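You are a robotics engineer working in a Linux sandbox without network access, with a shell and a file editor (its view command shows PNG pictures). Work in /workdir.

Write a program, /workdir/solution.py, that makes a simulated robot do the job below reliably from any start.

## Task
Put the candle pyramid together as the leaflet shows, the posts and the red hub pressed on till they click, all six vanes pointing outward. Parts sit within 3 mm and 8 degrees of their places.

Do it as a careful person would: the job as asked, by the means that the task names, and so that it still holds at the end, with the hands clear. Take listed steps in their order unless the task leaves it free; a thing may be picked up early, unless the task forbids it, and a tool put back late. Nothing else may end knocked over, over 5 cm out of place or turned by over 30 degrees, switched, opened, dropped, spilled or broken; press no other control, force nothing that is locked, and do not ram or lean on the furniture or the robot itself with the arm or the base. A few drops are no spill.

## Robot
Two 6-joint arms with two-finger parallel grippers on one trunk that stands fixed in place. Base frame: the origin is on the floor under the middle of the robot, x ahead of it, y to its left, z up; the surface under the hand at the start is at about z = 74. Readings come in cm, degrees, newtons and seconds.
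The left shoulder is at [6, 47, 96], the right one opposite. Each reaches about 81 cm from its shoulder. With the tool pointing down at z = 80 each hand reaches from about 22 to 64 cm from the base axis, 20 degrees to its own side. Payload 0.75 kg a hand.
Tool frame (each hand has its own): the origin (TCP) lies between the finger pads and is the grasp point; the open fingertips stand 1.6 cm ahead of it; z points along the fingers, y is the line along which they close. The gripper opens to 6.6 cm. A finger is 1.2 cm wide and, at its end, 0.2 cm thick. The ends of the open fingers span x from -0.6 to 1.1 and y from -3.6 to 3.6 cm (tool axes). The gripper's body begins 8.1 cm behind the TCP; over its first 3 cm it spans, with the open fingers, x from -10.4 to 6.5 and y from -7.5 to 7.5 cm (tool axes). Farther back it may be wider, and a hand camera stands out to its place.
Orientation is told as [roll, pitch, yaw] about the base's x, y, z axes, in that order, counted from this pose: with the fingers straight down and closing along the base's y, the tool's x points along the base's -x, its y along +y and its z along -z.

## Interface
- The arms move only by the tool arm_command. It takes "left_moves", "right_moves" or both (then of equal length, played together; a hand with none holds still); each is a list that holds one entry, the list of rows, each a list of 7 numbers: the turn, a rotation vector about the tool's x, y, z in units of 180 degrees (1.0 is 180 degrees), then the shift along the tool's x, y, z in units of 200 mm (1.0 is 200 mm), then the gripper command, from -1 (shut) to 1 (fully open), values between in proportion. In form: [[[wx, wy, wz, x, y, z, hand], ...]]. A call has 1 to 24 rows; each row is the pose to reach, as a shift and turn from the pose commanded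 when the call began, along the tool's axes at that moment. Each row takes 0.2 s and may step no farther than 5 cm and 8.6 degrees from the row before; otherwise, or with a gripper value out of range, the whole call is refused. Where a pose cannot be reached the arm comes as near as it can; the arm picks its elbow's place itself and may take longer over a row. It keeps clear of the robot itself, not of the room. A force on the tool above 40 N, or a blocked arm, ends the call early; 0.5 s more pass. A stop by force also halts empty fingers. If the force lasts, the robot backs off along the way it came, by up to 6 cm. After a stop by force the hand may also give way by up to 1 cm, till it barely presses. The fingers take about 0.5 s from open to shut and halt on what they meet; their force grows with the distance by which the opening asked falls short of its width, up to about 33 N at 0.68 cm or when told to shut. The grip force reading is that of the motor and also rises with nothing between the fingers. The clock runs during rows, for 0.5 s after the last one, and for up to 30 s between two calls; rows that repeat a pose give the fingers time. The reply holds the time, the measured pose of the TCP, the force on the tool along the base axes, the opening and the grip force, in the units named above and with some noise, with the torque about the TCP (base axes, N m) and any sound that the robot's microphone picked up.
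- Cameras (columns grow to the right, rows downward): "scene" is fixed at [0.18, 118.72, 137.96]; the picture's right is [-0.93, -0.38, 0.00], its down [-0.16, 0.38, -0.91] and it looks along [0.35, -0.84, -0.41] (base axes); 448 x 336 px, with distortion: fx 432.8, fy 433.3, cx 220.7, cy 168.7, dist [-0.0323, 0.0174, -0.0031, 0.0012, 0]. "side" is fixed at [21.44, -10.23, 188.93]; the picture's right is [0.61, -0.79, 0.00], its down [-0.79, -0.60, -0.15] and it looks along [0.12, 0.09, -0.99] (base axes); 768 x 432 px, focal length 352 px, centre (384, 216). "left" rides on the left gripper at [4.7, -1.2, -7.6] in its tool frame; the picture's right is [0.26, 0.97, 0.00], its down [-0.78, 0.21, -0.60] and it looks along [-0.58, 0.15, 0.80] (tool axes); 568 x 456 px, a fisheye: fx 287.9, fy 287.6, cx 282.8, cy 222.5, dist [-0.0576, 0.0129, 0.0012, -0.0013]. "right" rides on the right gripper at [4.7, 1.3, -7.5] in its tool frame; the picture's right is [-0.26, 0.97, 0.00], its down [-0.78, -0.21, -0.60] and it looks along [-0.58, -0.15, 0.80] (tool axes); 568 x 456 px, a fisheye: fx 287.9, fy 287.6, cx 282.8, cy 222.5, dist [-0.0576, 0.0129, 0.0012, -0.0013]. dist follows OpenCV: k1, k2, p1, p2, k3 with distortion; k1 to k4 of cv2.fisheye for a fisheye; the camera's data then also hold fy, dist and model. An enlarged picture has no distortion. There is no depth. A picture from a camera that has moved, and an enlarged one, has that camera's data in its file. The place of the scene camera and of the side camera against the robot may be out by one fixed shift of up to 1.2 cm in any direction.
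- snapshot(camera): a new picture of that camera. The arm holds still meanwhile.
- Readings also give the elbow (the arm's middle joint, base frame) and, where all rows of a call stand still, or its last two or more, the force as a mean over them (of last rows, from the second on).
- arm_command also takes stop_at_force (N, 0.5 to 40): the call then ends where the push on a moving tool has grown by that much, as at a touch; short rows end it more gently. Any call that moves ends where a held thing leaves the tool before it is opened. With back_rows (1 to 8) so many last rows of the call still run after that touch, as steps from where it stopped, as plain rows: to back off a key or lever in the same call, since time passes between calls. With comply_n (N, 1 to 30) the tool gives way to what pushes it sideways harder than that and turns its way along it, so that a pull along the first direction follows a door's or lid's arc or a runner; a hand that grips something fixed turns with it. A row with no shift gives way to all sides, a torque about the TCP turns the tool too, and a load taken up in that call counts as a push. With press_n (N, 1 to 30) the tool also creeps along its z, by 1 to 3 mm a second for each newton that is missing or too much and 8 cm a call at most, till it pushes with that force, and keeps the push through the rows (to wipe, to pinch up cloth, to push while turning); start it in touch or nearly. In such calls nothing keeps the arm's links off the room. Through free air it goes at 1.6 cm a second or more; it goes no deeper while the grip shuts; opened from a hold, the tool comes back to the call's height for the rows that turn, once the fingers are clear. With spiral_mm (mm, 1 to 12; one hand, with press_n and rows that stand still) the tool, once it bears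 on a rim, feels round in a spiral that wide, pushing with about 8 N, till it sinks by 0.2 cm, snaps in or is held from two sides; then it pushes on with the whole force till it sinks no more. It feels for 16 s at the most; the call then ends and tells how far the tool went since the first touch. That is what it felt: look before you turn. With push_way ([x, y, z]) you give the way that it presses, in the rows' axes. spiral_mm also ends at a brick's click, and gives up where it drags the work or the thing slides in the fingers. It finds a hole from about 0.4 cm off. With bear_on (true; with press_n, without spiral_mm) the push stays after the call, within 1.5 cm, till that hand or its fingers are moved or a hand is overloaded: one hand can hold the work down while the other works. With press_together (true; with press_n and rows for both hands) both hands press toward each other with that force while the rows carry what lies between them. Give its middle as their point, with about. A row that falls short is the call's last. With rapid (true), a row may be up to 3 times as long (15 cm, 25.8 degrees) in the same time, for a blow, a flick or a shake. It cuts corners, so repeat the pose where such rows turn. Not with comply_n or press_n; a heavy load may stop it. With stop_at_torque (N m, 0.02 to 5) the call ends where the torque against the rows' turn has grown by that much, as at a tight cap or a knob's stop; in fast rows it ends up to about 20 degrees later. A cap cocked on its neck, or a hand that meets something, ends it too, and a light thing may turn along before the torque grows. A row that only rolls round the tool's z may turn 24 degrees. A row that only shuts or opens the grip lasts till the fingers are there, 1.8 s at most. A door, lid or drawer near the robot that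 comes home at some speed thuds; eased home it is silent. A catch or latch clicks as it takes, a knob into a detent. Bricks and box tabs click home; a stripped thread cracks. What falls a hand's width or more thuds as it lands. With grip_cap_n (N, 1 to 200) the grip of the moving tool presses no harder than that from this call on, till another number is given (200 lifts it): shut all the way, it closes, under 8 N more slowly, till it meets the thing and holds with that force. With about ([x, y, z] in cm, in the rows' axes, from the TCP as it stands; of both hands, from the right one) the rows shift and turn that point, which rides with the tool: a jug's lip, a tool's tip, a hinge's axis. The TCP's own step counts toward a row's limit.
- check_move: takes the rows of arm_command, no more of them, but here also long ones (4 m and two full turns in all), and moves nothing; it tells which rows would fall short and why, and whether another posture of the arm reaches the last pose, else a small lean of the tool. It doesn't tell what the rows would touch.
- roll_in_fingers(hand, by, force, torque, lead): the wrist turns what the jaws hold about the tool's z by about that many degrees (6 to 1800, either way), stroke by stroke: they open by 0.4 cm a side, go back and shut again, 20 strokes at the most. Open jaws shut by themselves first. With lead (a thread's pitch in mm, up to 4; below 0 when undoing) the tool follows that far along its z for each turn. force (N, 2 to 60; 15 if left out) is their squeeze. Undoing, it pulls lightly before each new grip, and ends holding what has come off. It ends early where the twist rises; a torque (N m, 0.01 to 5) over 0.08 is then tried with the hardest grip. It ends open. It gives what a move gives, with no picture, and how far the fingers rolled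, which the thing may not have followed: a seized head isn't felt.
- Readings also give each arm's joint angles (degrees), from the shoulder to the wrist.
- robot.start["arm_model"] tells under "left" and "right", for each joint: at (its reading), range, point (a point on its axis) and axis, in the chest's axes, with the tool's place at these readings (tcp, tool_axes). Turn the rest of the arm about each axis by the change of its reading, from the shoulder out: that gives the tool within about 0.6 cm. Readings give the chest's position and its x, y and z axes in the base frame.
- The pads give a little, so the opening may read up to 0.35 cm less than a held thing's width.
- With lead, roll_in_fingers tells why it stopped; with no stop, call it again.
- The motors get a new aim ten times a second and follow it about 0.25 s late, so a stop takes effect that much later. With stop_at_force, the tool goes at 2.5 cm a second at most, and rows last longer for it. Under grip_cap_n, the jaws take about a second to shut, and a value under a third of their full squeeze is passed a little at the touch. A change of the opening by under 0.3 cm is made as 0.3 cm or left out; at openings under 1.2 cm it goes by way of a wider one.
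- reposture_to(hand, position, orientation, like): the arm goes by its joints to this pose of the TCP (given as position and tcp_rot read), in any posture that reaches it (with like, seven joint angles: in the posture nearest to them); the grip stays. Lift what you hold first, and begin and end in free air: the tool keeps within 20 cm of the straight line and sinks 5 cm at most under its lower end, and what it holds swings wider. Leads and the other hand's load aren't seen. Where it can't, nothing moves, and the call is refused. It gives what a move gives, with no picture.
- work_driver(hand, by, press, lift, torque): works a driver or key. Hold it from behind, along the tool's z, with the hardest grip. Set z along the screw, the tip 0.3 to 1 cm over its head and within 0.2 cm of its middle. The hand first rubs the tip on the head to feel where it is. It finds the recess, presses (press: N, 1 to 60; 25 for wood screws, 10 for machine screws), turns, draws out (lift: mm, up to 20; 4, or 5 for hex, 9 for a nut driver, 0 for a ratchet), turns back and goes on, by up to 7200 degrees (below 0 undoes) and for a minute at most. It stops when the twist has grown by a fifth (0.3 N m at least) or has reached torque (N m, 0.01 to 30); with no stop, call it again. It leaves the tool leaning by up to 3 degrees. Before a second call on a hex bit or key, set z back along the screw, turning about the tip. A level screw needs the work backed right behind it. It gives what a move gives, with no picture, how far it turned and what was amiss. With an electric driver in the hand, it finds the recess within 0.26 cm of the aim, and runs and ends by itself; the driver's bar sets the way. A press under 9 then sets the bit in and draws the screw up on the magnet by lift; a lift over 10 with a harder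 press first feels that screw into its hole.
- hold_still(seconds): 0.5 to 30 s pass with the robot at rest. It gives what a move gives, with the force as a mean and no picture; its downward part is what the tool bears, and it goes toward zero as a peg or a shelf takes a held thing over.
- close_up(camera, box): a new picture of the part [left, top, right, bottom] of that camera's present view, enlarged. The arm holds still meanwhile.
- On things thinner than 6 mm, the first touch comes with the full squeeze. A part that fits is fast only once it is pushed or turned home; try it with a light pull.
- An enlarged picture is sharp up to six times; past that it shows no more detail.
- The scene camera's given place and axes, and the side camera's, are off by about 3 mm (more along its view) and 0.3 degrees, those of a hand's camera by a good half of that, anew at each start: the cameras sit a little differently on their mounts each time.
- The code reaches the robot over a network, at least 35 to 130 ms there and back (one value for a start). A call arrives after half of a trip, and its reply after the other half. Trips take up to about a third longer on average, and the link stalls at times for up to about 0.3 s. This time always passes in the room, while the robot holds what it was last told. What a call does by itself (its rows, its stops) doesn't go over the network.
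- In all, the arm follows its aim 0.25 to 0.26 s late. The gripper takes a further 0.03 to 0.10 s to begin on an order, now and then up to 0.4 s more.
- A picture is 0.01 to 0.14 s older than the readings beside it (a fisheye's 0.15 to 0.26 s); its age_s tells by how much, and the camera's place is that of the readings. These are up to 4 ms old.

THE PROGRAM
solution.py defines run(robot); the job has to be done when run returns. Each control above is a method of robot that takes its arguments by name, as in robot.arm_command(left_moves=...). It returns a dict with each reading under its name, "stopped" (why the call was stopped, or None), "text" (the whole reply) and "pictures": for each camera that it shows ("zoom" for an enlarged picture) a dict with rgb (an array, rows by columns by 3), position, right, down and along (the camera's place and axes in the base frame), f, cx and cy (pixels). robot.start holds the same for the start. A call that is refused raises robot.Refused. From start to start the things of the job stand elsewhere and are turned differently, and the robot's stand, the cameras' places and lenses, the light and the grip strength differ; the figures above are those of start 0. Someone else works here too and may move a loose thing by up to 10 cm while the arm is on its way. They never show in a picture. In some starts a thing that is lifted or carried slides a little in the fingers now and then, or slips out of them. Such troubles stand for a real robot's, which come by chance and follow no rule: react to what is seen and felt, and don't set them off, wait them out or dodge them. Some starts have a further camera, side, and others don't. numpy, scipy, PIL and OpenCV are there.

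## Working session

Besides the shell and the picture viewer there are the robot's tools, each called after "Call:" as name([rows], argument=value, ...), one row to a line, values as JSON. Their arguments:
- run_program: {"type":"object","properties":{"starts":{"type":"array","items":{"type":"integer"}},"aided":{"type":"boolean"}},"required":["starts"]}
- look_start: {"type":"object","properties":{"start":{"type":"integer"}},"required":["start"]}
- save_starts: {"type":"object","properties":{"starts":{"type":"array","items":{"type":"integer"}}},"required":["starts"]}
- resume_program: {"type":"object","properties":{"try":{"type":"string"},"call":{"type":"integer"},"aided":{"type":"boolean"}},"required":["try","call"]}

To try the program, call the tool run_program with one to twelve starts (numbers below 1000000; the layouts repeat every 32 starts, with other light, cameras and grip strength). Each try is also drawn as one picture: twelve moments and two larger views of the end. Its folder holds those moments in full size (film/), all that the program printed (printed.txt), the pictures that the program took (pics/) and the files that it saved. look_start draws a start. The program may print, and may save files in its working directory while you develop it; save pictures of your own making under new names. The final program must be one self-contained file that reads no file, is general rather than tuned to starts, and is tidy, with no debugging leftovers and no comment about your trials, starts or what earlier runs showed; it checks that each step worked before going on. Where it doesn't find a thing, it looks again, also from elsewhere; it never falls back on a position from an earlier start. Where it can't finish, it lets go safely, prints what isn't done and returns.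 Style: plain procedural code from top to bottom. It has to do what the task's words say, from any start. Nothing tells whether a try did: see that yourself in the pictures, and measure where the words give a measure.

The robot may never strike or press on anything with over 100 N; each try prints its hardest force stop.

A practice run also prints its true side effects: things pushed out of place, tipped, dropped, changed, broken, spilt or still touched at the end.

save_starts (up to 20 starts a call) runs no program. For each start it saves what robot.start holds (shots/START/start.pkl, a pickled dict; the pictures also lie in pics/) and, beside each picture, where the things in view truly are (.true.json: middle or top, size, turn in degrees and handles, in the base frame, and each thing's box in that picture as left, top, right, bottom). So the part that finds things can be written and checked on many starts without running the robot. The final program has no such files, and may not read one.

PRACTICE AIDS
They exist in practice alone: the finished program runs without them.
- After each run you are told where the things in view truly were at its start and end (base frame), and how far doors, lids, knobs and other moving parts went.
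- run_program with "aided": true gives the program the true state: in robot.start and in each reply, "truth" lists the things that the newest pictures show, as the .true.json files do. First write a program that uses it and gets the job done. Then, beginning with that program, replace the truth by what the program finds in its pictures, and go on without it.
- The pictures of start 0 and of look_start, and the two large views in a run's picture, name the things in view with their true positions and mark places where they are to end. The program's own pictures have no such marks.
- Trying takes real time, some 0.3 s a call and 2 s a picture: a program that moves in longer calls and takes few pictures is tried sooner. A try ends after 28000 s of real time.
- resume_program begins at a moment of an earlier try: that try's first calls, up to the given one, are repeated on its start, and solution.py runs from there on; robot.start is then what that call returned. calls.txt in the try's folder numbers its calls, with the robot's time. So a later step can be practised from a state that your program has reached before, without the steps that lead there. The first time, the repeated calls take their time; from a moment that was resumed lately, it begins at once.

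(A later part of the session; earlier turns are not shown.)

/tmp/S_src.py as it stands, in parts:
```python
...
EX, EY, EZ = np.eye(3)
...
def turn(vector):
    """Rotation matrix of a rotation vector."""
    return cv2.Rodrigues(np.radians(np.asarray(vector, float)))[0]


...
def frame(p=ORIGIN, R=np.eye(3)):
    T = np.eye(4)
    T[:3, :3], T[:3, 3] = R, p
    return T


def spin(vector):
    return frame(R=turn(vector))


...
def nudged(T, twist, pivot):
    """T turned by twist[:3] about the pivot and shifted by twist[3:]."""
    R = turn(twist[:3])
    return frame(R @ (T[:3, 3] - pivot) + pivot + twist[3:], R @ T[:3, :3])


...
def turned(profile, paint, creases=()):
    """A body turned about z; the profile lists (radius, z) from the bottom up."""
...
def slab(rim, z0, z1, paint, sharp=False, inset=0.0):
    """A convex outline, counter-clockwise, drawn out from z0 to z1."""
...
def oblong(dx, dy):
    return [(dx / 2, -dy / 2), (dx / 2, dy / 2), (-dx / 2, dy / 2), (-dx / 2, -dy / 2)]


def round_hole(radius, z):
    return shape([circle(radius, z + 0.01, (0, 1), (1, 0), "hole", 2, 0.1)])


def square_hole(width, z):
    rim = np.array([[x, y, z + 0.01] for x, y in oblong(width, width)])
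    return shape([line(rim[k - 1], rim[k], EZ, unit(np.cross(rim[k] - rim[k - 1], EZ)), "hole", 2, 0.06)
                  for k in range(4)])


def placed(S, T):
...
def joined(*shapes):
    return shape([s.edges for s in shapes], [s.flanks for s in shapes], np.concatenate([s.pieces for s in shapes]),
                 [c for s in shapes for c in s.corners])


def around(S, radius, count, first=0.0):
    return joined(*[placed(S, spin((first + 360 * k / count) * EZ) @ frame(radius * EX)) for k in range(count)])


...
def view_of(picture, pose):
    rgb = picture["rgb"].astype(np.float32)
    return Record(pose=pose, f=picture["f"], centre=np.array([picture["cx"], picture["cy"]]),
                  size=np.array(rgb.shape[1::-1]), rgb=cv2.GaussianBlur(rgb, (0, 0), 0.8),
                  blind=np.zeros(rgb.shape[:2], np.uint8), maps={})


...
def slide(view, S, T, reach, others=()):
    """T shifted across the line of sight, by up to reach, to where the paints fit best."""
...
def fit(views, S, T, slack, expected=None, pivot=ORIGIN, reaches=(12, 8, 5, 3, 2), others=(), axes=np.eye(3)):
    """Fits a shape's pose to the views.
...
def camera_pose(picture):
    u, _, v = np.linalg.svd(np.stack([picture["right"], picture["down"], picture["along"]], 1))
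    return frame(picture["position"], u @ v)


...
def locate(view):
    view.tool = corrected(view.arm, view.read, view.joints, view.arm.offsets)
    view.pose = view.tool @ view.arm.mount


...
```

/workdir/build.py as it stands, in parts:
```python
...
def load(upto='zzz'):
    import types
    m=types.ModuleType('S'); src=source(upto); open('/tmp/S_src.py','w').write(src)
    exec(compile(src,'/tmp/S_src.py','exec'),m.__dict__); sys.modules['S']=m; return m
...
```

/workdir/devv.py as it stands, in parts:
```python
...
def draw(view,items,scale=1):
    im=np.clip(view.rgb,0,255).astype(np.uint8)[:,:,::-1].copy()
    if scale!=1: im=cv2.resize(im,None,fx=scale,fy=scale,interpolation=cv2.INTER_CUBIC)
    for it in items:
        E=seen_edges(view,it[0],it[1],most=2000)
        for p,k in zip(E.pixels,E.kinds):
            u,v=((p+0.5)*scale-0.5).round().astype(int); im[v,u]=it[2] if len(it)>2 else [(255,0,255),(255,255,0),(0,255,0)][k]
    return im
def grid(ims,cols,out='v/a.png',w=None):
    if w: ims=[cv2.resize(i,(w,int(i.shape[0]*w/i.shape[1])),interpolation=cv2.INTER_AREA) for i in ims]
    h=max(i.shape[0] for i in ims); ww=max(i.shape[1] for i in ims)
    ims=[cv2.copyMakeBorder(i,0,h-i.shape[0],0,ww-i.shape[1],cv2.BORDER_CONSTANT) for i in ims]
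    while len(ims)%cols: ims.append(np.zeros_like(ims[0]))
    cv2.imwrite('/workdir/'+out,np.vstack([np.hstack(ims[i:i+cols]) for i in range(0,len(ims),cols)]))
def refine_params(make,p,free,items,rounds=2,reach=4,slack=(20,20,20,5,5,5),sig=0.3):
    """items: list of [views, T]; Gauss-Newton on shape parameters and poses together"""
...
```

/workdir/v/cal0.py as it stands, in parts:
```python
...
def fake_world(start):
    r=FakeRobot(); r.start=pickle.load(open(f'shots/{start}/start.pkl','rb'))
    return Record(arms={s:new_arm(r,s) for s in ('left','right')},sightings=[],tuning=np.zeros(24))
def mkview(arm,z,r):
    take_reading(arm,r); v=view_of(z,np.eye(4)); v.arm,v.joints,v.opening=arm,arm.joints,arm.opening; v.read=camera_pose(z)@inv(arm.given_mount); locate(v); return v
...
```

```bash
cd /workdir; cat > v/parts.py <<'E'
from cal0 import *
import inspect
W=fake_world(0); tun,W.base=pickle.load(open('v/cal.pkl','rb'))[0]
for k,a in enumerate(W.arms.values()): a.offsets=tun[12*k:12*k+6]; a.mount=nudged(a.given_mount,tun[12*k+6:12*k+12],a.given_mount[:3,3])
l1=pickle.load(open('v/log1.pkl','rb')); V={}
for i,(n,cam,p,r) in enumerate(l1):
    if 'model' in p or i<2: continue
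    V[i]=mkview(W.arms[cam],p,r[cam]) if cam in W.arms else view_of(p,camera_pose(p))
l6,_=pickle.load(open('v/log6.pkl','rb')); U={}; HP={}
for i,(n,s,v,ps) in enumerate(l6):
    v.arm=W.arms[s]; v.rgb=v.rgb.astype(np.float32); locate(v); U[i]=v; HP[i]=ps
def defaults(f): return {k:v.default for k,v in inspect.signature(f).parameters.items()}
def mktree(pr=0.3,pl=1.0,pt=0.15,pc=0.2,tr=0.8,th=0.8,r1=1.35,z1=0.95,r2=0.95,z2=2.55,r3=1.12,z3=2.7,r4=0.68,z4=4.0,r5=0.84,z5=4.15,r0=1.3,rt=0.05):
    return joined(turned([(0,-pl),(pt,-pl),(pr,-pl+pc),(pr,0),(tr,0),(tr,th)],'wood'),turned([(tr,th),(r0,th),(r1,z1),(r2,z2),(r3,z3),(r4,z4),(r5,z5),(rt,5.8),(0,5.8)],'green'))
def mkpost(pr=0.32,pl=1.4,pt=0.18,pc=0.3,R=0.9,H=13.4,z1=1.8,rn=0.58,zn=2.7,rb=0.75,zb=3.8,tl=1.3,b0=0.75,b1=1.1):
    return joined(turned([(0,-pl),(pt,-pl),(pr,-pl+pc),(pr,0),(R,0),(R,b0)],'wood'),turned([(R,b0),(R+.01,b0),(R+.01,b1),(R,b1)],'red',(1,2)),turned([(R,b1),(R,z1),(rn,zn),(rb,zb),(rb,H-zb),(rn,H-zn),(R,H-z1),(R,H-b1)],'wood'),
      turned([(R,H-b1),(R+.01,H-b1),(R+.01,H-b0),(R,H-b0)],'red',(1,2)),turned([(R,H-b0),(R,H),(pr,H),(pr,H+tl-pc),(pt,H+tl),(0,H+tl)],'wood',(1,)))
def mktt(pr=0.3,pl=1.4,pt=0.18,pc=0.25,cr=1.2,ch=0.3,R=5.0,th=1.2,e=0.1,hr=3.4,hs=0.35,sr=0.7,sh=3.0,ar=0.25,gz=15.3,gr=0.42,gh=0.3,top=16.8):
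    z=ch+th
    return joined(turned([(0,-pl),(pt,-pl),(pr,-pl+pc),(pr,0),(cr,0),(cr,ch)],'brass'),turned([(cr,ch),(R-e,ch),(R,ch+e),(R,z-e),(R-e,z),(0,z)],'white'),around(round_hole(hs,z),hr,3),turned([(sr,z),(sr,z+sh),(ar,z+sh)],'wood',(1,)),
      turned([(ar,z+sh),(ar,z+gz)],'steel'),turned([(ar,z+gz),(gr,z+gz),(gr,z+gz+gh),(ar,z+gz+gh)],'brass'),turned([(ar,z+gz+gh),(ar,z+top-0.25),(0.13,z+top),(0,z+top)],'steel'))
def mkcandle(r=0.68,h=5.8,rt=0.15,ht=6.7,c=0.1):
    return turned([(0,0),(r-c,0),(r,c),(r,h),(rt,ht),(0,ht)],'red')
def mkhub(R=4.5,th=1.2,e=0.1,hr=3.4,hw=0.75,cr=1.0,cz=1.7,nr=0.45,nz=2.1,br=0.62,bz=2.7,tz=3.4):
    return joined(turned([(0,0),(R-e,0),(R,e),(R,th-e),(R-e,th),(0,th)],'red',(3,)),around(square_hole(hw,th),hr,6),turned([(cr,th),(cr,th+cz),(nr,th+nz),(br,th+bz),(0.08,th+tz),(0,th+tz)],'brass'))
def mkcrown(th=1.0,L=8.3,w0=1.2,w1=1.0,c=0.3,hr=7.2,hs=0.38,br=1.2,bz=2.6,bh=0.5):
    arm=joined(slab([(0,-w0),(L-c,-w1),(L,-w1+c),(L,w1-c),(L-c,w1),(0,w0)],0,th,'brown'),placed(round_hole(hs,th),frame([hr,0,0])))
    return joined(around(arm,0,3),turned([(br,th),(br,bz),(0,bz)],'brown',(1,)),round_hole(bh,bz))
def mkvane(pw=0.68,pl=1.1,bx=1.2,by=1.2,bz=1.8,sz=1.2,sr=0.26,se=2.0,degp=35.,degr=0.,x0=1.3,x1=8.4,w0=0.55,w1=2.05,c=0.45,t=0.12):
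    F=frame([0,0,sz],turn(degr*EY)@turn(degp*EX))
    blade=slab([(x0,-w0),(x1-c,-w1),(x1-0.3*c,-w1+0.3*c),(x1,-w1+c),(x1,w1-c),(x1-0.3*c,w1-0.3*c),(x1-c,w1),(x0,w0)],-t,t,'wood')
    stem=placed(turned([(sr,bx/2),(sr,se),(0,se)],'wood'),spin(90*EY))
    return joined(slab(oblong(pw,pw),-pl,0,'wood',False,0.05),slab(oblong(bx,by),0,bz,'wood',False,0.12),placed(joined(blade,stem),F))
def start_fit(v,M,T,yaws=(0,),sl=(4,4,30,1,1,1),reach=2.5):
    best=None
    for y in yaws:
        T1=slide(v,M,T@spin(y*EZ),reach); f=fit([v],M,T1,sl,reaches=(20,14,10,8,6,5))
        if best is None or f.score>best.score: best=f
    return [[v],best.pose,sl]
def job(name,make,items,fixed=(),n=3,**init):
    p={**defaults(make),**init}; M=make(**p); items=[start_fit(v,M,*a) for v,*a in items]
    for i in range(n): p=refine_params(make,p,[k for k in p if k not in fixed],items,reach=[12,8,5,4][i],sig=0.15) if i==n-1 else quiet(make,p,fixed,items,[12,8,5,4][i])
    print(name,[it[1][:3,3].round(1).tolist() for it in items]); M=make(**p)
    return [draw(it[0][0],[(M,it[1])]) for it in items],items,p
def quiet(make,p,fixed,items,reach):
    import io,contextlib
    with contextlib.redirect_stdout(io.StringIO()): return refine_params(make,p,[k for k in p if k not in fixed],items,reach=reach,sig=0.15)
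def held(i,side,dz): return frame(HP[i][side][0][:3,3]+[0,0,dz])
if __name__=='__main__':
    ims=[]; what=sys.argv[1:]
    if 'tree' in what: ims+=job('tree',mktree,[(V[23],frame([29.5,32.2,75])),(V[12],frame([29.5,32.2,75])),(U[0],frame([29.5,32.2,75])),(U[3],held(3,'left',-3))],('r1',),4)[0]
    if 'post' in what: ims+=job('post',mkpost,[(V[25],frame([36,41.7,75.8])),(V[26],frame([36,41.7,75.8])),(V[11],frame([36,41.7,75.8])),(U[6],held(6,'left',-10.2))],('R',),4)[0]
    if 'tt' in what: ims+=job('tt',mktt,[(V[15],frame([55,23.2,75.8]),(0,30,60,90)),(V[9],frame([55,23.2,75.8]),(0,30,60,90)),(V[3],frame([55,23.2,75.8]),(0,30,60,90)),(U[12],held(12,'left',-11.2)),(U[11],held(11,'left',-11.2),(0,30,60,90))],('R',),4)[0]
    if 'candle' in what: ims+=job('candle',mkcandle,[(V[31],frame([33.5,-37.3,74])),(U[15],held(15,'right',-5)),(U[16],held(16,'right',-5))],(),4)[0]
    if 'hub' in what: ims+=job('hub',mkhub,[(V[29],frame([29,-15,74]),(0,15,30,45)),(V[5],frame([29,-15,74]),(0,15,30,45)),(V[13],frame([29,-15,74]),(0,15,30,45))],(),4)[0]
    if 'crown' in what: ims+=job('crown',mkcrown,[(V[k],frame([54.3,40.5,74],turn(-38*EZ)),(0,30,60,90)) for k in (19,4,10)],('hr',),4)[0]
    grid(ims,4,w=470)
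E
./py v/parts.py tree post candle tt
```

```text
score 0.60 min 0.41 pr=0.290(0.009) pl=1.059(0.031) pt=0.203(0.029) pc=0.132(0.041) tr=0.782(0.016) th=0.801(0.021) z1=1.040(0.073) r2=0.930(0.050) z2=2.545(0.145) r3=1.162(0.015) z3=2.444(0.028) r4=0.798(0.021) z4=3.736(0.075) r5=0.859(0.022) z5=4.190(0.057) r0=1.355(0.016) rt=0.129(0.020)
tree [[29.3, 32.2, 74.8], [29.4, 32.7, 75.7], [29.4, 32.2, 74.8], [35.2, 1.0, 101.1]]
score 0.68 min 0.63 pr=0.301(0.007) pl=1.329(0.053) pt=0.132(0.034) pc=0.148(0.027) H=13.513(0.119) z1=1.846(0.071) rn=0.587(0.017) zn=2.517(0.062) rb=0.778(0.010) zb=3.630(0.098) tl=1.384(0.019) b0=0.851(0.024) b1=1.080(0.027)
post [[35.7, 41.8, 75.4], [35.6, 41.9, 75.4], [36.2, 41.4, 75.6], [35.2, -0.2, 99.7]]
score 0.76 min 0.62 pr=0.376(0.013) pl=1.411(0.024) pt=0.203(0.076) pc=0.193(0.094) cr=1.379(0.025) ch=0.406(0.016) th=1.178(0.019) e=0.099(0.021) hr=3.300(0.018) hs=0.305(0.011) sr=0.793(0.007) sh=2.954(0.020) ar=0.243(0.007) gz=15.368(0.044) gr=0.383(0.027) gh=0.213(0.042) top=16.695(0.055)
tt [[54.9, 23.6, 75.6], [55.1, 23.2, 76.0], [55.6, 23.8, 76.2], [35.9, -0.1, 100.9], [35.9, -0.1, 101.0]]
score 0.62 min 0.49 r=0.669(0.017) h=5.903(0.097) rt=0.180(0.039) ht=6.611(0.105) c=0.151(0.079)
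candle [[33.5, -37.4, 74.8], [33.5, -37.3, 84.9], [36.2, 0.0, 99.0]]
```

```bash
cd /workdir && ls && wc -l src/*.py && cat src/a_geom.py src/a2_paint.py
```

```text
__pycache__
build.py
dev0.py
devv.py
pics
py
runs
shots
solution.py
src
start0
v
   28 src/a2_paint.py
  133 src/a_geom.py
  145 src/b_shape.py
  148 src/c_fit.py
  177 src/e_move.py
   45 src/f_calib.py
  676 total
"""Puts the candle pyramid together in the order of its leaflet.

Lengths are in cm, angles in degrees, poses are 4 x 4 matrices.
"""
from types import SimpleNamespace as Record

import cv2
import numpy as np
from scipy.optimize import least_squares
from scipy.spatial import ConvexHull
from scipy.spatial.transform import Rotation

# ---------------------------------------------------------------- geometry

EX, EY, EZ = np.eye(3)
ORIGIN = np.zeros(3)
inv = np.linalg.inv
norm = np.linalg.norm


def unit(v):
    v = np.asarray(v, float)
    return v / np.maximum(norm(v, axis=-1, keepdims=True), 1e-12)


def turn(vector):
    """Rotation matrix of a rotation vector."""
    return cv2.Rodrigues(np.radians(np.asarray(vector, float)))[0]


def turn_of(R):
    return Rotation.from_matrix(R[:3, :3]).as_rotvec(degrees=True)


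def frame(p=ORIGIN, R=np.eye(3)):
    T = np.eye(4)
    T[:3, :3], T[:3, 3] = R, p
    return T


def spin(vector):
    return frame(R=turn(vector))


def apply(T, points):
    return np.asarray(points, float) @ T[:3, :3].T + T[:3, 3]


def shifted(T, shift):
    return frame(T[:3, 3] + shift, T[:3, :3])


def nudged(T, twist, pivot):
    """T turned by twist[:3] about the pivot and shifted by twist[3:]."""
    R = turn(twist[:3])
    return frame(R @ (T[:3, 3] - pivot) + pivot + twist[3:], R @ T[:3, :3])


def between(A, B, share):
    R = turn(share * turn_of(B[:3, :3] @ A[:3, :3].T)) @ A[:3, :3]
    return frame(A[:3, 3] + share * (B[:3, 3] - A[:3, 3]), R)


def angle(a, b):
    return np.degrees(np.arccos(np.clip(unit(a) @ unit(b), -1, 1)))


def align(a, b):
    """The smallest turn that takes direction a to direction b."""
    axis = np.cross(a, b)
    if norm(axis) < 1e-9:
        axis = np.cross(a, EX if abs(unit(a)[0]) < 0.9 else EY)
    return turn(unit(axis) * angle(a, b))


def polar(radius, bearing, z=0.0):
    return np.array([radius * np.cos(np.radians(bearing)), radius * np.sin(np.radians(bearing)), z])


def bearing_of(v):
    return np.degrees(np.arctan2(v[1], v[0]))


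def wrap(a, period=360.0):
    return (a + period / 2) % period - period / 2


# -------------------------------------------------------------- kinematics

DOWN = np.diag([-1.0, 1.0, -1.0])
WRIST_TO_TOOL = np.array([[0.0, 0.0, 1.0], [0.0, 1.0, 0.0], [-1.0, 0.0, 0.0]])
UPPER_ARM, ELBOW_OFFSET, FOREARM, HAND_LENGTH = 30.0, 5.955, 30.0, 20.0
JOINT_LOW = np.array([-175.0, -104.0, 2.0, -175.0, -105.0, -175.0])
JOINT_HIGH = np.array([175.0, 70.0, 178.0, 175.0, 126.0, 175.0])


def tool_turn(tilt, heading, roll=0.0):
    """Tool axes with the fingers leaning from straight down toward the heading."""
    return turn(heading * EZ) @ turn(-tilt * EY) @ DOWN @ turn(roll * EZ)


def links(shoulder, q):
    """Elbow, wrist, tool pose and joint axes; q counts as on the right arm."""
    R1 = turn(q[0] * EZ)
    R2 = R1 @ turn(q[1] * EY)
    R3 = R2 @ turn((q[2] - 90) * EY)
    R4 = R3 @ turn(q[3] * EX)
    R5 = R4 @ turn(q[4] * EY)
    R6 = R5 @ turn(q[5] * EX) @ WRIST_TO_TOOL
    elbow = shoulder + R2 @ [ELBOW_OFFSET, 0.0, UPPER_ARM]
    wrist = elbow + FOREARM * R3[:, 0]
    axes = np.array([EZ, R1[:, 1], R1[:, 1], R3[:, 0], R4[:, 1], R5[:, 0]])
    return elbow, wrist, frame(wrist + HAND_LENGTH * R6[:, 2], R6), axes


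def postures(shoulder, T):
    """The joint angles, elbow up, that reach T: none, or one for either bend of the wrist."""
    w = T[:3, 3] - HAND_LENGTH * T[:3, 2] - shoulder
    upper, reach = np.hypot(UPPER_ARM, ELBOW_OFFSET), norm(w)
    if not 12 < reach < upper + FOREARM - 0.01:
        return []
    rise = np.degrees(np.arctan2(w[2], np.hypot(w[0], w[1])))
    at_shoulder = np.degrees(np.arccos((upper ** 2 + reach ** 2 - FOREARM ** 2) / (2 * upper * reach)))
    at_wrist = np.degrees(np.arccos((FOREARM ** 2 + reach ** 2 - upper ** 2) / (2 * FOREARM * reach)))
    q0 = bearing_of(w)
    q1 = 90 - rise - at_shoulder - np.degrees(np.arctan2(ELBOW_OFFSET, UPPER_ARM))
    q2 = 90 - q1 - (rise - at_wrist)
    M = (turn(q0 * EZ) @ turn((q1 + q2 - 90) * EY)).T @ T[:3, :3] @ WRIST_TO_TOOL.T
    q3 = np.degrees(np.arctan2(M[1, 0], -M[2, 0]))
    q4 = np.degrees(np.arccos(np.clip(M[0, 0], -1, 1)))
    q5 = np.degrees(np.arctan2(M[0, 1], M[0, 2]))
    both = np.array([[q0, q1, q2, q3, q4, q5], [q0, q1, q2, wrap(q3 + 180), -q4, wrap(q5 + 180)]])
    return [q for q in both if np.all(q > JOINT_LOW) and np.all(q < JOINT_HIGH)]


# ------------------------------------------------------------------ paints
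# Ranges of log(red / green), log(blue / green) and brightness.

PAINT_RANGES = {
    "wood": ((0.06, 0.30), (-0.75, -0.22), (35, 999)),
    "brown": ((0.22, 0.85), (-0.75, -0.08), (15, 999)),
    "brass": ((-0.03, 0.65), (-3.0, -0.33), (25, 999)),
    "red": ((0.62, 3.0), (-0.45, 0.25), (15, 999)),
    "green": ((-2.0, -0.42), (-1.2, -0.28), (10, 999)),
    "white": ((-0.04, 0.13), (-0.2, 0.06), (70, 999)),
    "steel": ((-0.12, 0.15), (-0.2, 0.15), (25, 999)),
    "hole": ((-9, 9), (-9, 9), (-99, 60)),
}
PAINTS = list(PAINT_RANGES)
PAINT_TABLE = np.array(list(PAINT_RANGES.values()), np.float32)


def tones(rgb):
    logs = np.log(rgb + np.float32(4))
    return np.stack([logs[..., 0] - logs[..., 1], logs[..., 2] - logs[..., 1], rgb.max(-1)], -1)


def likeness(tone, ranges):
    """How well the tones fit the ranges, from 0 to 1."""
    inside = np.minimum(tone - ranges[..., 0], ranges[..., 1] - tone) / np.float32([0.08, 0.1, 30]) + 0.5
    return np.clip(inside.min(-1), 0, 1)
```

```bash
cd /workdir && cat src/b_shape.py src/c_fit.py
```

```text
# ------------------------------------------------------------------ shapes
# A shape holds sample points on its edges, on the flanks of its turned pieces (whose outline
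# depends on the eye), and convex pieces that hide what lies behind them.

SPACING = 0.22
SIDES = 12


def piece(corners):
    """The planes of a convex piece, filled up to a fixed number."""
    planes = np.unique(ConvexHull(corners).equations.round(4), axis=0)
    return np.vstack([planes, np.tile(planes[0], (SIDES + 4 - len(planes), 1))])


def edge_rows(points, tangents, first, second, paint, sharp):
    """Rows of point, tangent, the normals of both faces, paint and whether it shows as a crease."""
    columns = [np.broadcast_to(a, points.shape) for a in (points, tangents, first, second)]
    return np.hstack(columns + [np.tile([PAINTS.index(paint), sharp], (len(points), 1))])


def circle(radius, z, first, second, paint, sharp, spacing=SPACING):
    """A circular edge; the normals are given by their radial and axial parts."""
    count = int(np.clip(6.3 * round(radius, 1) / spacing, 16, 150))
    a = (np.arange(count) + 0.5) * 2 * np.pi / count
    out = np.stack([np.cos(a), np.sin(a), 0 * a], 1)
    normals = [out * n[0] + EZ * n[1] for n in (first, second)]
    return edge_rows(out * radius + EZ * z, np.cross(EZ, out), *normals, paint, sharp)


def shape(edges=(), flanks=(), pieces=(), corners=()):
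    return Record(edges=np.vstack([np.zeros((0, 14)), *edges]), flanks=np.vstack([np.zeros((0, 9)), *flanks]),
                  pieces=np.array(pieces).reshape(-1, SIDES + 4, 4), corners=list(corners))


def turned(profile, paint, creases=()):
    """A body turned about z; the profile lists (radius, z) from the bottom up."""
    profile = np.array(profile, float)
    steps = np.diff(profile, axis=0)
    normals = unit(np.stack([steps[:, 1], -steps[:, 0]], 1))
    edges, flanks, corners = [], [], []
    for k, (radius, z) in enumerate(profile):
        if 0 < k < len(steps) and radius > 0.03 and np.linalg.det(steps[k - 1:k + 1]) > 0:
            edges.append(circle(radius, z, normals[k - 1], normals[k], paint, k in creases))
    for (r0, z0), (r1, z1) in zip(profile, profile[1:]):
        if z1 - z0 > 0.01:
            count = max(1, round(np.hypot(r1 - r0, z1 - z0) / SPACING))
            for s in (np.arange(count) + 0.5) / count:
                flanks.append([0, 0, z0 + s * (z1 - z0), 0, 0, 1, r0 + s * (r1 - r0), (r1 - r0) / (z1 - z0),
                               PAINTS.index(paint)])
            corners.append(np.array([polar(max(r, 0.02), a, z) for r, z in ((r0, z0), (r1, z1))
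                                     for a in np.arange(SIDES) * 360 / SIDES]))
    return shape(edges, flanks, [piece(c) for c in corners], corners)


def line(a, b, first, second, paint, sharp, inset=0.0):
    count = max(1, round(norm(b - a) / SPACING * 1.5))
    s = inset + (np.arange(count) + 0.5) / count * (norm(b - a) - 2 * inset)
    return edge_rows(a + s[:, None] * unit(b - a), unit(b - a), first, second, paint, sharp)


def slab(rim, z0, z1, paint, sharp=False, inset=0.0):
    """A convex outline, counter-clockwise, drawn out from z0 to z1."""
    low, high = (np.array([[x, y, z] for x, y in rim]) for z in (z0, z1))
    out = unit(np.cross(np.roll(low, -1, 0) - low, EZ))
    edges = []
    for k in range(len(rim)):
        edges += [line(low[k - 1], low[k], out[k - 1], -EZ, paint, sharp, inset),
                  line(high[k - 1], high[k], out[k - 1], EZ, paint, sharp, inset),
                  line(low[k], high[k], out[k - 1], out[k], paint, False, inset)]
    corners = np.vstack([low, high])
    return shape(edges, [], [piece(corners * 0.97 + corners.mean(0) * 0.03)], [corners])


def oblong(dx, dy):
    return [(dx / 2, -dy / 2), (dx / 2, dy / 2), (-dx / 2, dy / 2), (-dx / 2, -dy / 2)]


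def round_hole(radius, z):
    return shape([circle(radius, z + 0.01, (0, 1), (1, 0), "hole", 2, 0.1)])


def square_hole(width, z):
    rim = np.array([[x, y, z + 0.01] for x, y in oblong(width, width)])
    return shape([line(rim[k - 1], rim[k], EZ, unit(np.cross(rim[k] - rim[k - 1], EZ)), "hole", 2, 0.06)
                  for k in range(4)])


def placed(S, T):
    R = T[:3, :3]
    edges, flanks = S.edges.copy(), S.flanks.copy()
    edges[:, :12] = (edges[:, :12].reshape(-1, 3) @ R.T).reshape(-1, 12)
    flanks[:, :6] = (flanks[:, :6].reshape(-1, 3) @ R.T).reshape(-1, 6)
    edges[:, :3] += T[:3, 3]
    flanks[:, :3] += T[:3, 3]
    return Record(edges=edges, flanks=flanks, pieces=S.pieces @ inv(T), corners=[apply(T, c) for c in S.corners])


def joined(*shapes):
    return shape([s.edges for s in shapes], [s.flanks for s in shapes], np.concatenate([s.pieces for s in shapes]),
                 [c for s in shapes for c in s.corners])


def around(S, radius, count, first=0.0):
    return joined(*[placed(S, spin((first + 360 * k / count) * EZ) @ frame(radius * EX)) for k in range(count)])


def hidden(points, eye, pieces):
    """Which points have a piece between them and the eye."""
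    if not len(pieces) or not len(points):
        return np.zeros(len(points), bool)
    planes = pieces.astype(np.float32)
    at_eye = planes[..., :3] @ eye.astype(np.float32) + planes[..., 3]
    rays = (points - eye).astype(np.float32)
    slope = (rays @ planes[..., :3].reshape(-1, 3).T).reshape(len(points), *at_eye.shape)
    slope[slope == 0] = 1e-9
    t = -at_eye / slope
    enter = np.where(slope < 0, t, 0).max(2)
    leave = np.where(slope > 0, t, 1).min(2)
    return (enter < np.minimum(leave, 1 - 0.03 / norm(rays, axis=1, keepdims=True))).any(1)


def outline(S, eye):
    """The edges that may show from the eye: points, tangents, outward ways, paints, kinds.

    Kind 0 has the paint on its inner side alone, 1 is a crease, 2 the rim of a hole."""
    P, D, A, B = (S.edges[:, k:k + 3] for k in (0, 3, 6, 9))
    sight = unit(eye - P)
    a, b = (A * sight).sum(1), (B * sight).sum(1)
    rim = S.edges[:, 13] == 2
    border = (a * b < 0) & ~rim
    crease = (np.minimum(a, b) > 0.25) & (S.edges[:, 13] == 1)
    show = border | crease | (rim & (a > 0.15))
    rows = [np.hstack([P, D, np.where(rim[:, None], B, A + B), S.edges[:, 12:13],
                       (crease + 2 * rim)[:, None]])[show]]
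    C, Z, radius, slope = S.flanks[:, :3], S.flanks[:, 3:6], S.flanks[:, 6:7], S.flanks[:, 7:8]
    height = ((eye - C) * Z).sum(1, keepdims=True)
    across = eye - C - height * Z
    cos = (radius + slope * height) / np.maximum(norm(across, axis=1, keepdims=True), 1e-6)
    for sign in (1, -1):
        out = cos * unit(across) + sign * np.sqrt(np.maximum(1 - cos ** 2, 0)) * np.cross(Z, unit(across))
        rows.append(np.hstack([C + radius * out, unit(Z + slope * out), out - slope * Z, S.flanks[:, 8:],
                               0 * cos])[abs(cos[:, 0]) < 0.98])
    return np.vstack(rows)


# ------------------------------------------------------- fitting to pictures

def view_of(picture, pose):
    rgb = picture["rgb"].astype(np.float32)
    return Record(pose=pose, f=picture["f"], centre=np.array([picture["cx"], picture["cy"]]),
                  size=np.array(rgb.shape[1::-1]), rgb=cv2.GaussianBlur(rgb, (0, 0), 0.8),
                  blind=np.zeros(rgb.shape[:2], np.uint8), maps={})


def project(view, points):
    local = (points - view.pose[:3, 3]) @ view.pose[:3, :3]
    return view.f * local[..., :2] / np.maximum(local[..., 2:], 0.5) + view.centre


def rays(view, pixels):
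    flat = (np.asarray(pixels, float) - view.centre) / view.f
    return unit(np.concatenate([flat, np.ones(flat.shape[:-1] + (1,))], -1) @ view.pose[:3, :3].T)


def on_level(view, pixels, z):
    way = rays(view, pixels)
    return view.pose[:3, 3] + way * (z - view.pose[2, 3]) / np.minimum(way[..., 2:], -0.05)


def in_sight(view, pixels, margin=4):
    inside = np.all((pixels > margin) & (pixels < view.size - 1 - margin), -1)
    spots = np.clip(pixels, 0, view.size - 1).astype(int)
    return inside & (view.blind[spots[..., 1], spots[..., 0]] == 0)


def paint_map(view, paint):
    """The likeness to a paint at half size."""
    if "tones" not in view.maps:
        view.maps["tones"] = tones(cv2.resize(view.rgb, None, fx=0.5, fy=0.5, interpolation=cv2.INTER_AREA))
    if paint not in view.maps:
        view.maps[paint] = likeness(view.maps["tones"], PAINT_TABLE[PAINTS.index(paint)])
    return view.maps[paint]


def seen_edges(view, S, T, others=(), most=700):
    """The edge samples of a shape that show in a view, in the shape's frame and in pixels."""
    eye = apply(inv(T), view.pose[:3, 3])
    rows = outline(S, eye)
    index = np.arange(len(rows))
    index = index[in_sight(view, project(view, apply(T, rows[:, :3])))]
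    index = index[np.linspace(0, len(index) - 1, min(most, len(index))).astype(int)]
    index = index[~hidden(rows[index, :3] + 0.02 * rows[index, 6:9], eye, S.pieces)]
    if len(others):
        index = index[~hidden(apply(T, rows[index, :3]), view.pose[:3, 3], others)]
    rows = rows[index]
    pixels = project(view, apply(T, rows[:, :3]))
    along, out = (project(view, apply(T, rows[:, :3] + 0.01 * rows[:, k:k + 3])) - pixels for k in (3, 6))
    normals = unit(along[:, ::-1] * [1, -1])
    normals *= np.where((normals * out).sum(1, keepdims=True) < 0, -1, 1)
    return Record(points=rows[:, :3], pixels=pixels, normals=normals, paints=rows[:, 9].astype(int),
                  kinds=rows[:, 10].astype(int), index=index)


def match_edges(view, E, reach):
    """For each sample the offset along its normal of the likeliest edge, and its strength."""
    offsets = np.arange(-reach - 4, reach + 5, dtype=np.float32)
    spots = E.pixels[:, None] + offsets[:, None] * E.normals[:, None]
    along = E.normals[:, None, ::-1] * [1, -1]
    colour = sum(cv2.remap(view.rgb, (spots + k * along).astype(np.float32), None, cv2.INTER_LINEAR,
                           borderMode=cv2.BORDER_REPLICATE) for k in (-1.5, 0, 1.5)) / 3
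    level = np.sqrt(colour + 8)
    step = norm(level[:, 2:] - level[:, :-2], axis=2)
    like = likeness(tones(colour), PAINT_TABLE[E.paints][:, None])
    inner, outer = like[:, 1:-7], like[:, 7:-1]
    rises = level[:, 6:-2].sum(2) > level[:, 2:-6].sum(2)
    kinds = E.kinds[:, None]
    fitting = np.where(kinds == 0, (0.1 + 0.9 * inner) * (1 - 0.6 * outer),
                       np.where(kinds == 1, 0.1 + 0.6 * np.minimum(inner, outer), rises * (0.4 + 0.6 * inner)))
    before, here, after = step[:, 2:-4], step[:, 3:-3], step[:, 4:-2]
    strength = fitting * here ** 2 / (here ** 2 + 0.3) * (here >= before) * (here > after)
    strength *= in_sight(view, spots[:, 4:-4], 2)
    best = np.argmax(strength * np.exp(-0.7 * (offsets[4:-4] / reach) ** 2), 1)
    pick = np.arange(len(best)), best
    bend = np.minimum(before[pick] - 2 * here[pick] + after[pick], -1e-6)
    return offsets[4:-4][best] + np.clip(0.5 * (before[pick] - after[pick]) / bend, -0.5, 0.5), strength[pick]


def slide(view, S, T, reach, others=()):
    """T shifted across the line of sight, by up to reach, to where the paints fit best."""
    E = seen_edges(view, S, T, others)
    keep = E.kinds != 1
    if keep.sum() < 10:
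        return T
    middle = apply(T, E.points.mean(0))
    depth = (middle - view.pose[:3, 3]) @ view.pose[:3, 2]
    span = int(min(reach * view.f / depth / 2, 140)) + 1
    total = np.zeros((2 * span + 1, 2 * span + 1), np.float32)
    for paint in np.unique(E.paints[keep]):
        chosen = keep & (E.paints == paint)
        image = cv2.GaussianBlur(paint_map(view, PAINTS[paint]), (0, 0), 1.2)
        image = cv2.copyMakeBorder(image, *[span + 4] * 4, cv2.BORDER_REPLICATE)
        for sign in (-1, 1):
            for u, v in (E.pixels[chosen] / 2 + 2 * sign * E.normals[chosen] + 4.25).astype(int):
                total -= sign * image[v:v + 2 * span + 1, u:u + 2 * span + 1]
    grid = np.arange(-span, span + 1) / span
    total *= 1 - 0.12 * (grid ** 2 + grid[:, None] ** 2)
    v, u = np.unravel_index(total.argmax(), total.shape)
    old = project(view, middle)
    R = align(rays(view, old), rays(view, old + 2 * np.array([u - span, v - span])))
    return shifted(T, R @ (middle - view.pose[:3, 3]) + view.pose[:3, 3] - middle)


def pixel_jacobian(view, points, normals, pivot):
    """How far the points move along their normals for a twist (degrees, cm) about the pivot."""
    local = (points - view.pose[:3, 3]) @ view.pose[:3, :3]
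    across = np.hstack([normals, -(normals * local[:, :2]).sum(1, keepdims=True) / local[:, 2:]])
    way = view.f / local[:, 2:] * across @ view.pose[:3, :3].T
    return np.hstack([np.radians(np.cross(points - pivot, way)), way])


def fit(views, S, T, slack, expected=None, pivot=ORIGIN, reaches=(12, 8, 5, 3, 2), others=(), axes=np.eye(3)):
    """Fits a shape's pose to the views.

    The pose may differ from the expected one by about slack: three turns about the pivot (a point
    of the shape) and three shifts, along the given axes."""
    expected = T if expected is None else expected
    weights = np.kron(np.eye(2), axes.T) / np.array(slack, float)[:, None]
    prior = weights.T @ weights
    result = Record(pose=T, score=0.0, count=0, info=np.zeros((6, 6)), matches=[])
    for reach in reaches:
        matches = []
        for view in views:
            E = seen_edges(view, S, T, others)
            if len(E.points) >= 8:
                offset, strength = match_edges(view, E, reach)
                matches.append((view, E, E.pixels + offset[:, None] * E.normals, strength))
        if not matches:
            return result
        strength = np.concatenate([m[3] for m in matches])
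        for width in (0.8 * reach, 0.5 * reach, max(0.3 * reach, 0.8)):
            centre = apply(T, pivot)
            miss = np.concatenate([((goal - project(view, apply(T, E.points))) * E.normals).sum(1)
                                   for view, E, goal, _ in matches])
            J = np.vstack([pixel_jacobian(view, apply(T, E.points), E.normals, centre) for view, E, _, _ in matches])
            weight = strength / (1 + (miss / width) ** 2) ** 2 / (4 * width ** 2)
            info = J.T @ (J * weight[:, None])
            off = np.r_[turn_of(expected[:3, :3] @ T[:3, :3].T), apply(expected, pivot) - centre]
            T = nudged(T, np.linalg.solve(info + prior, J.T @ (weight * miss) + prior @ off), centre)
        agree = np.minimum(1.6 * strength, 1) * np.exp(-(miss / 2.0) ** 2)
        result = Record(pose=T, score=agree.mean(), count=len(miss), info=info, matches=matches)
    return result
```

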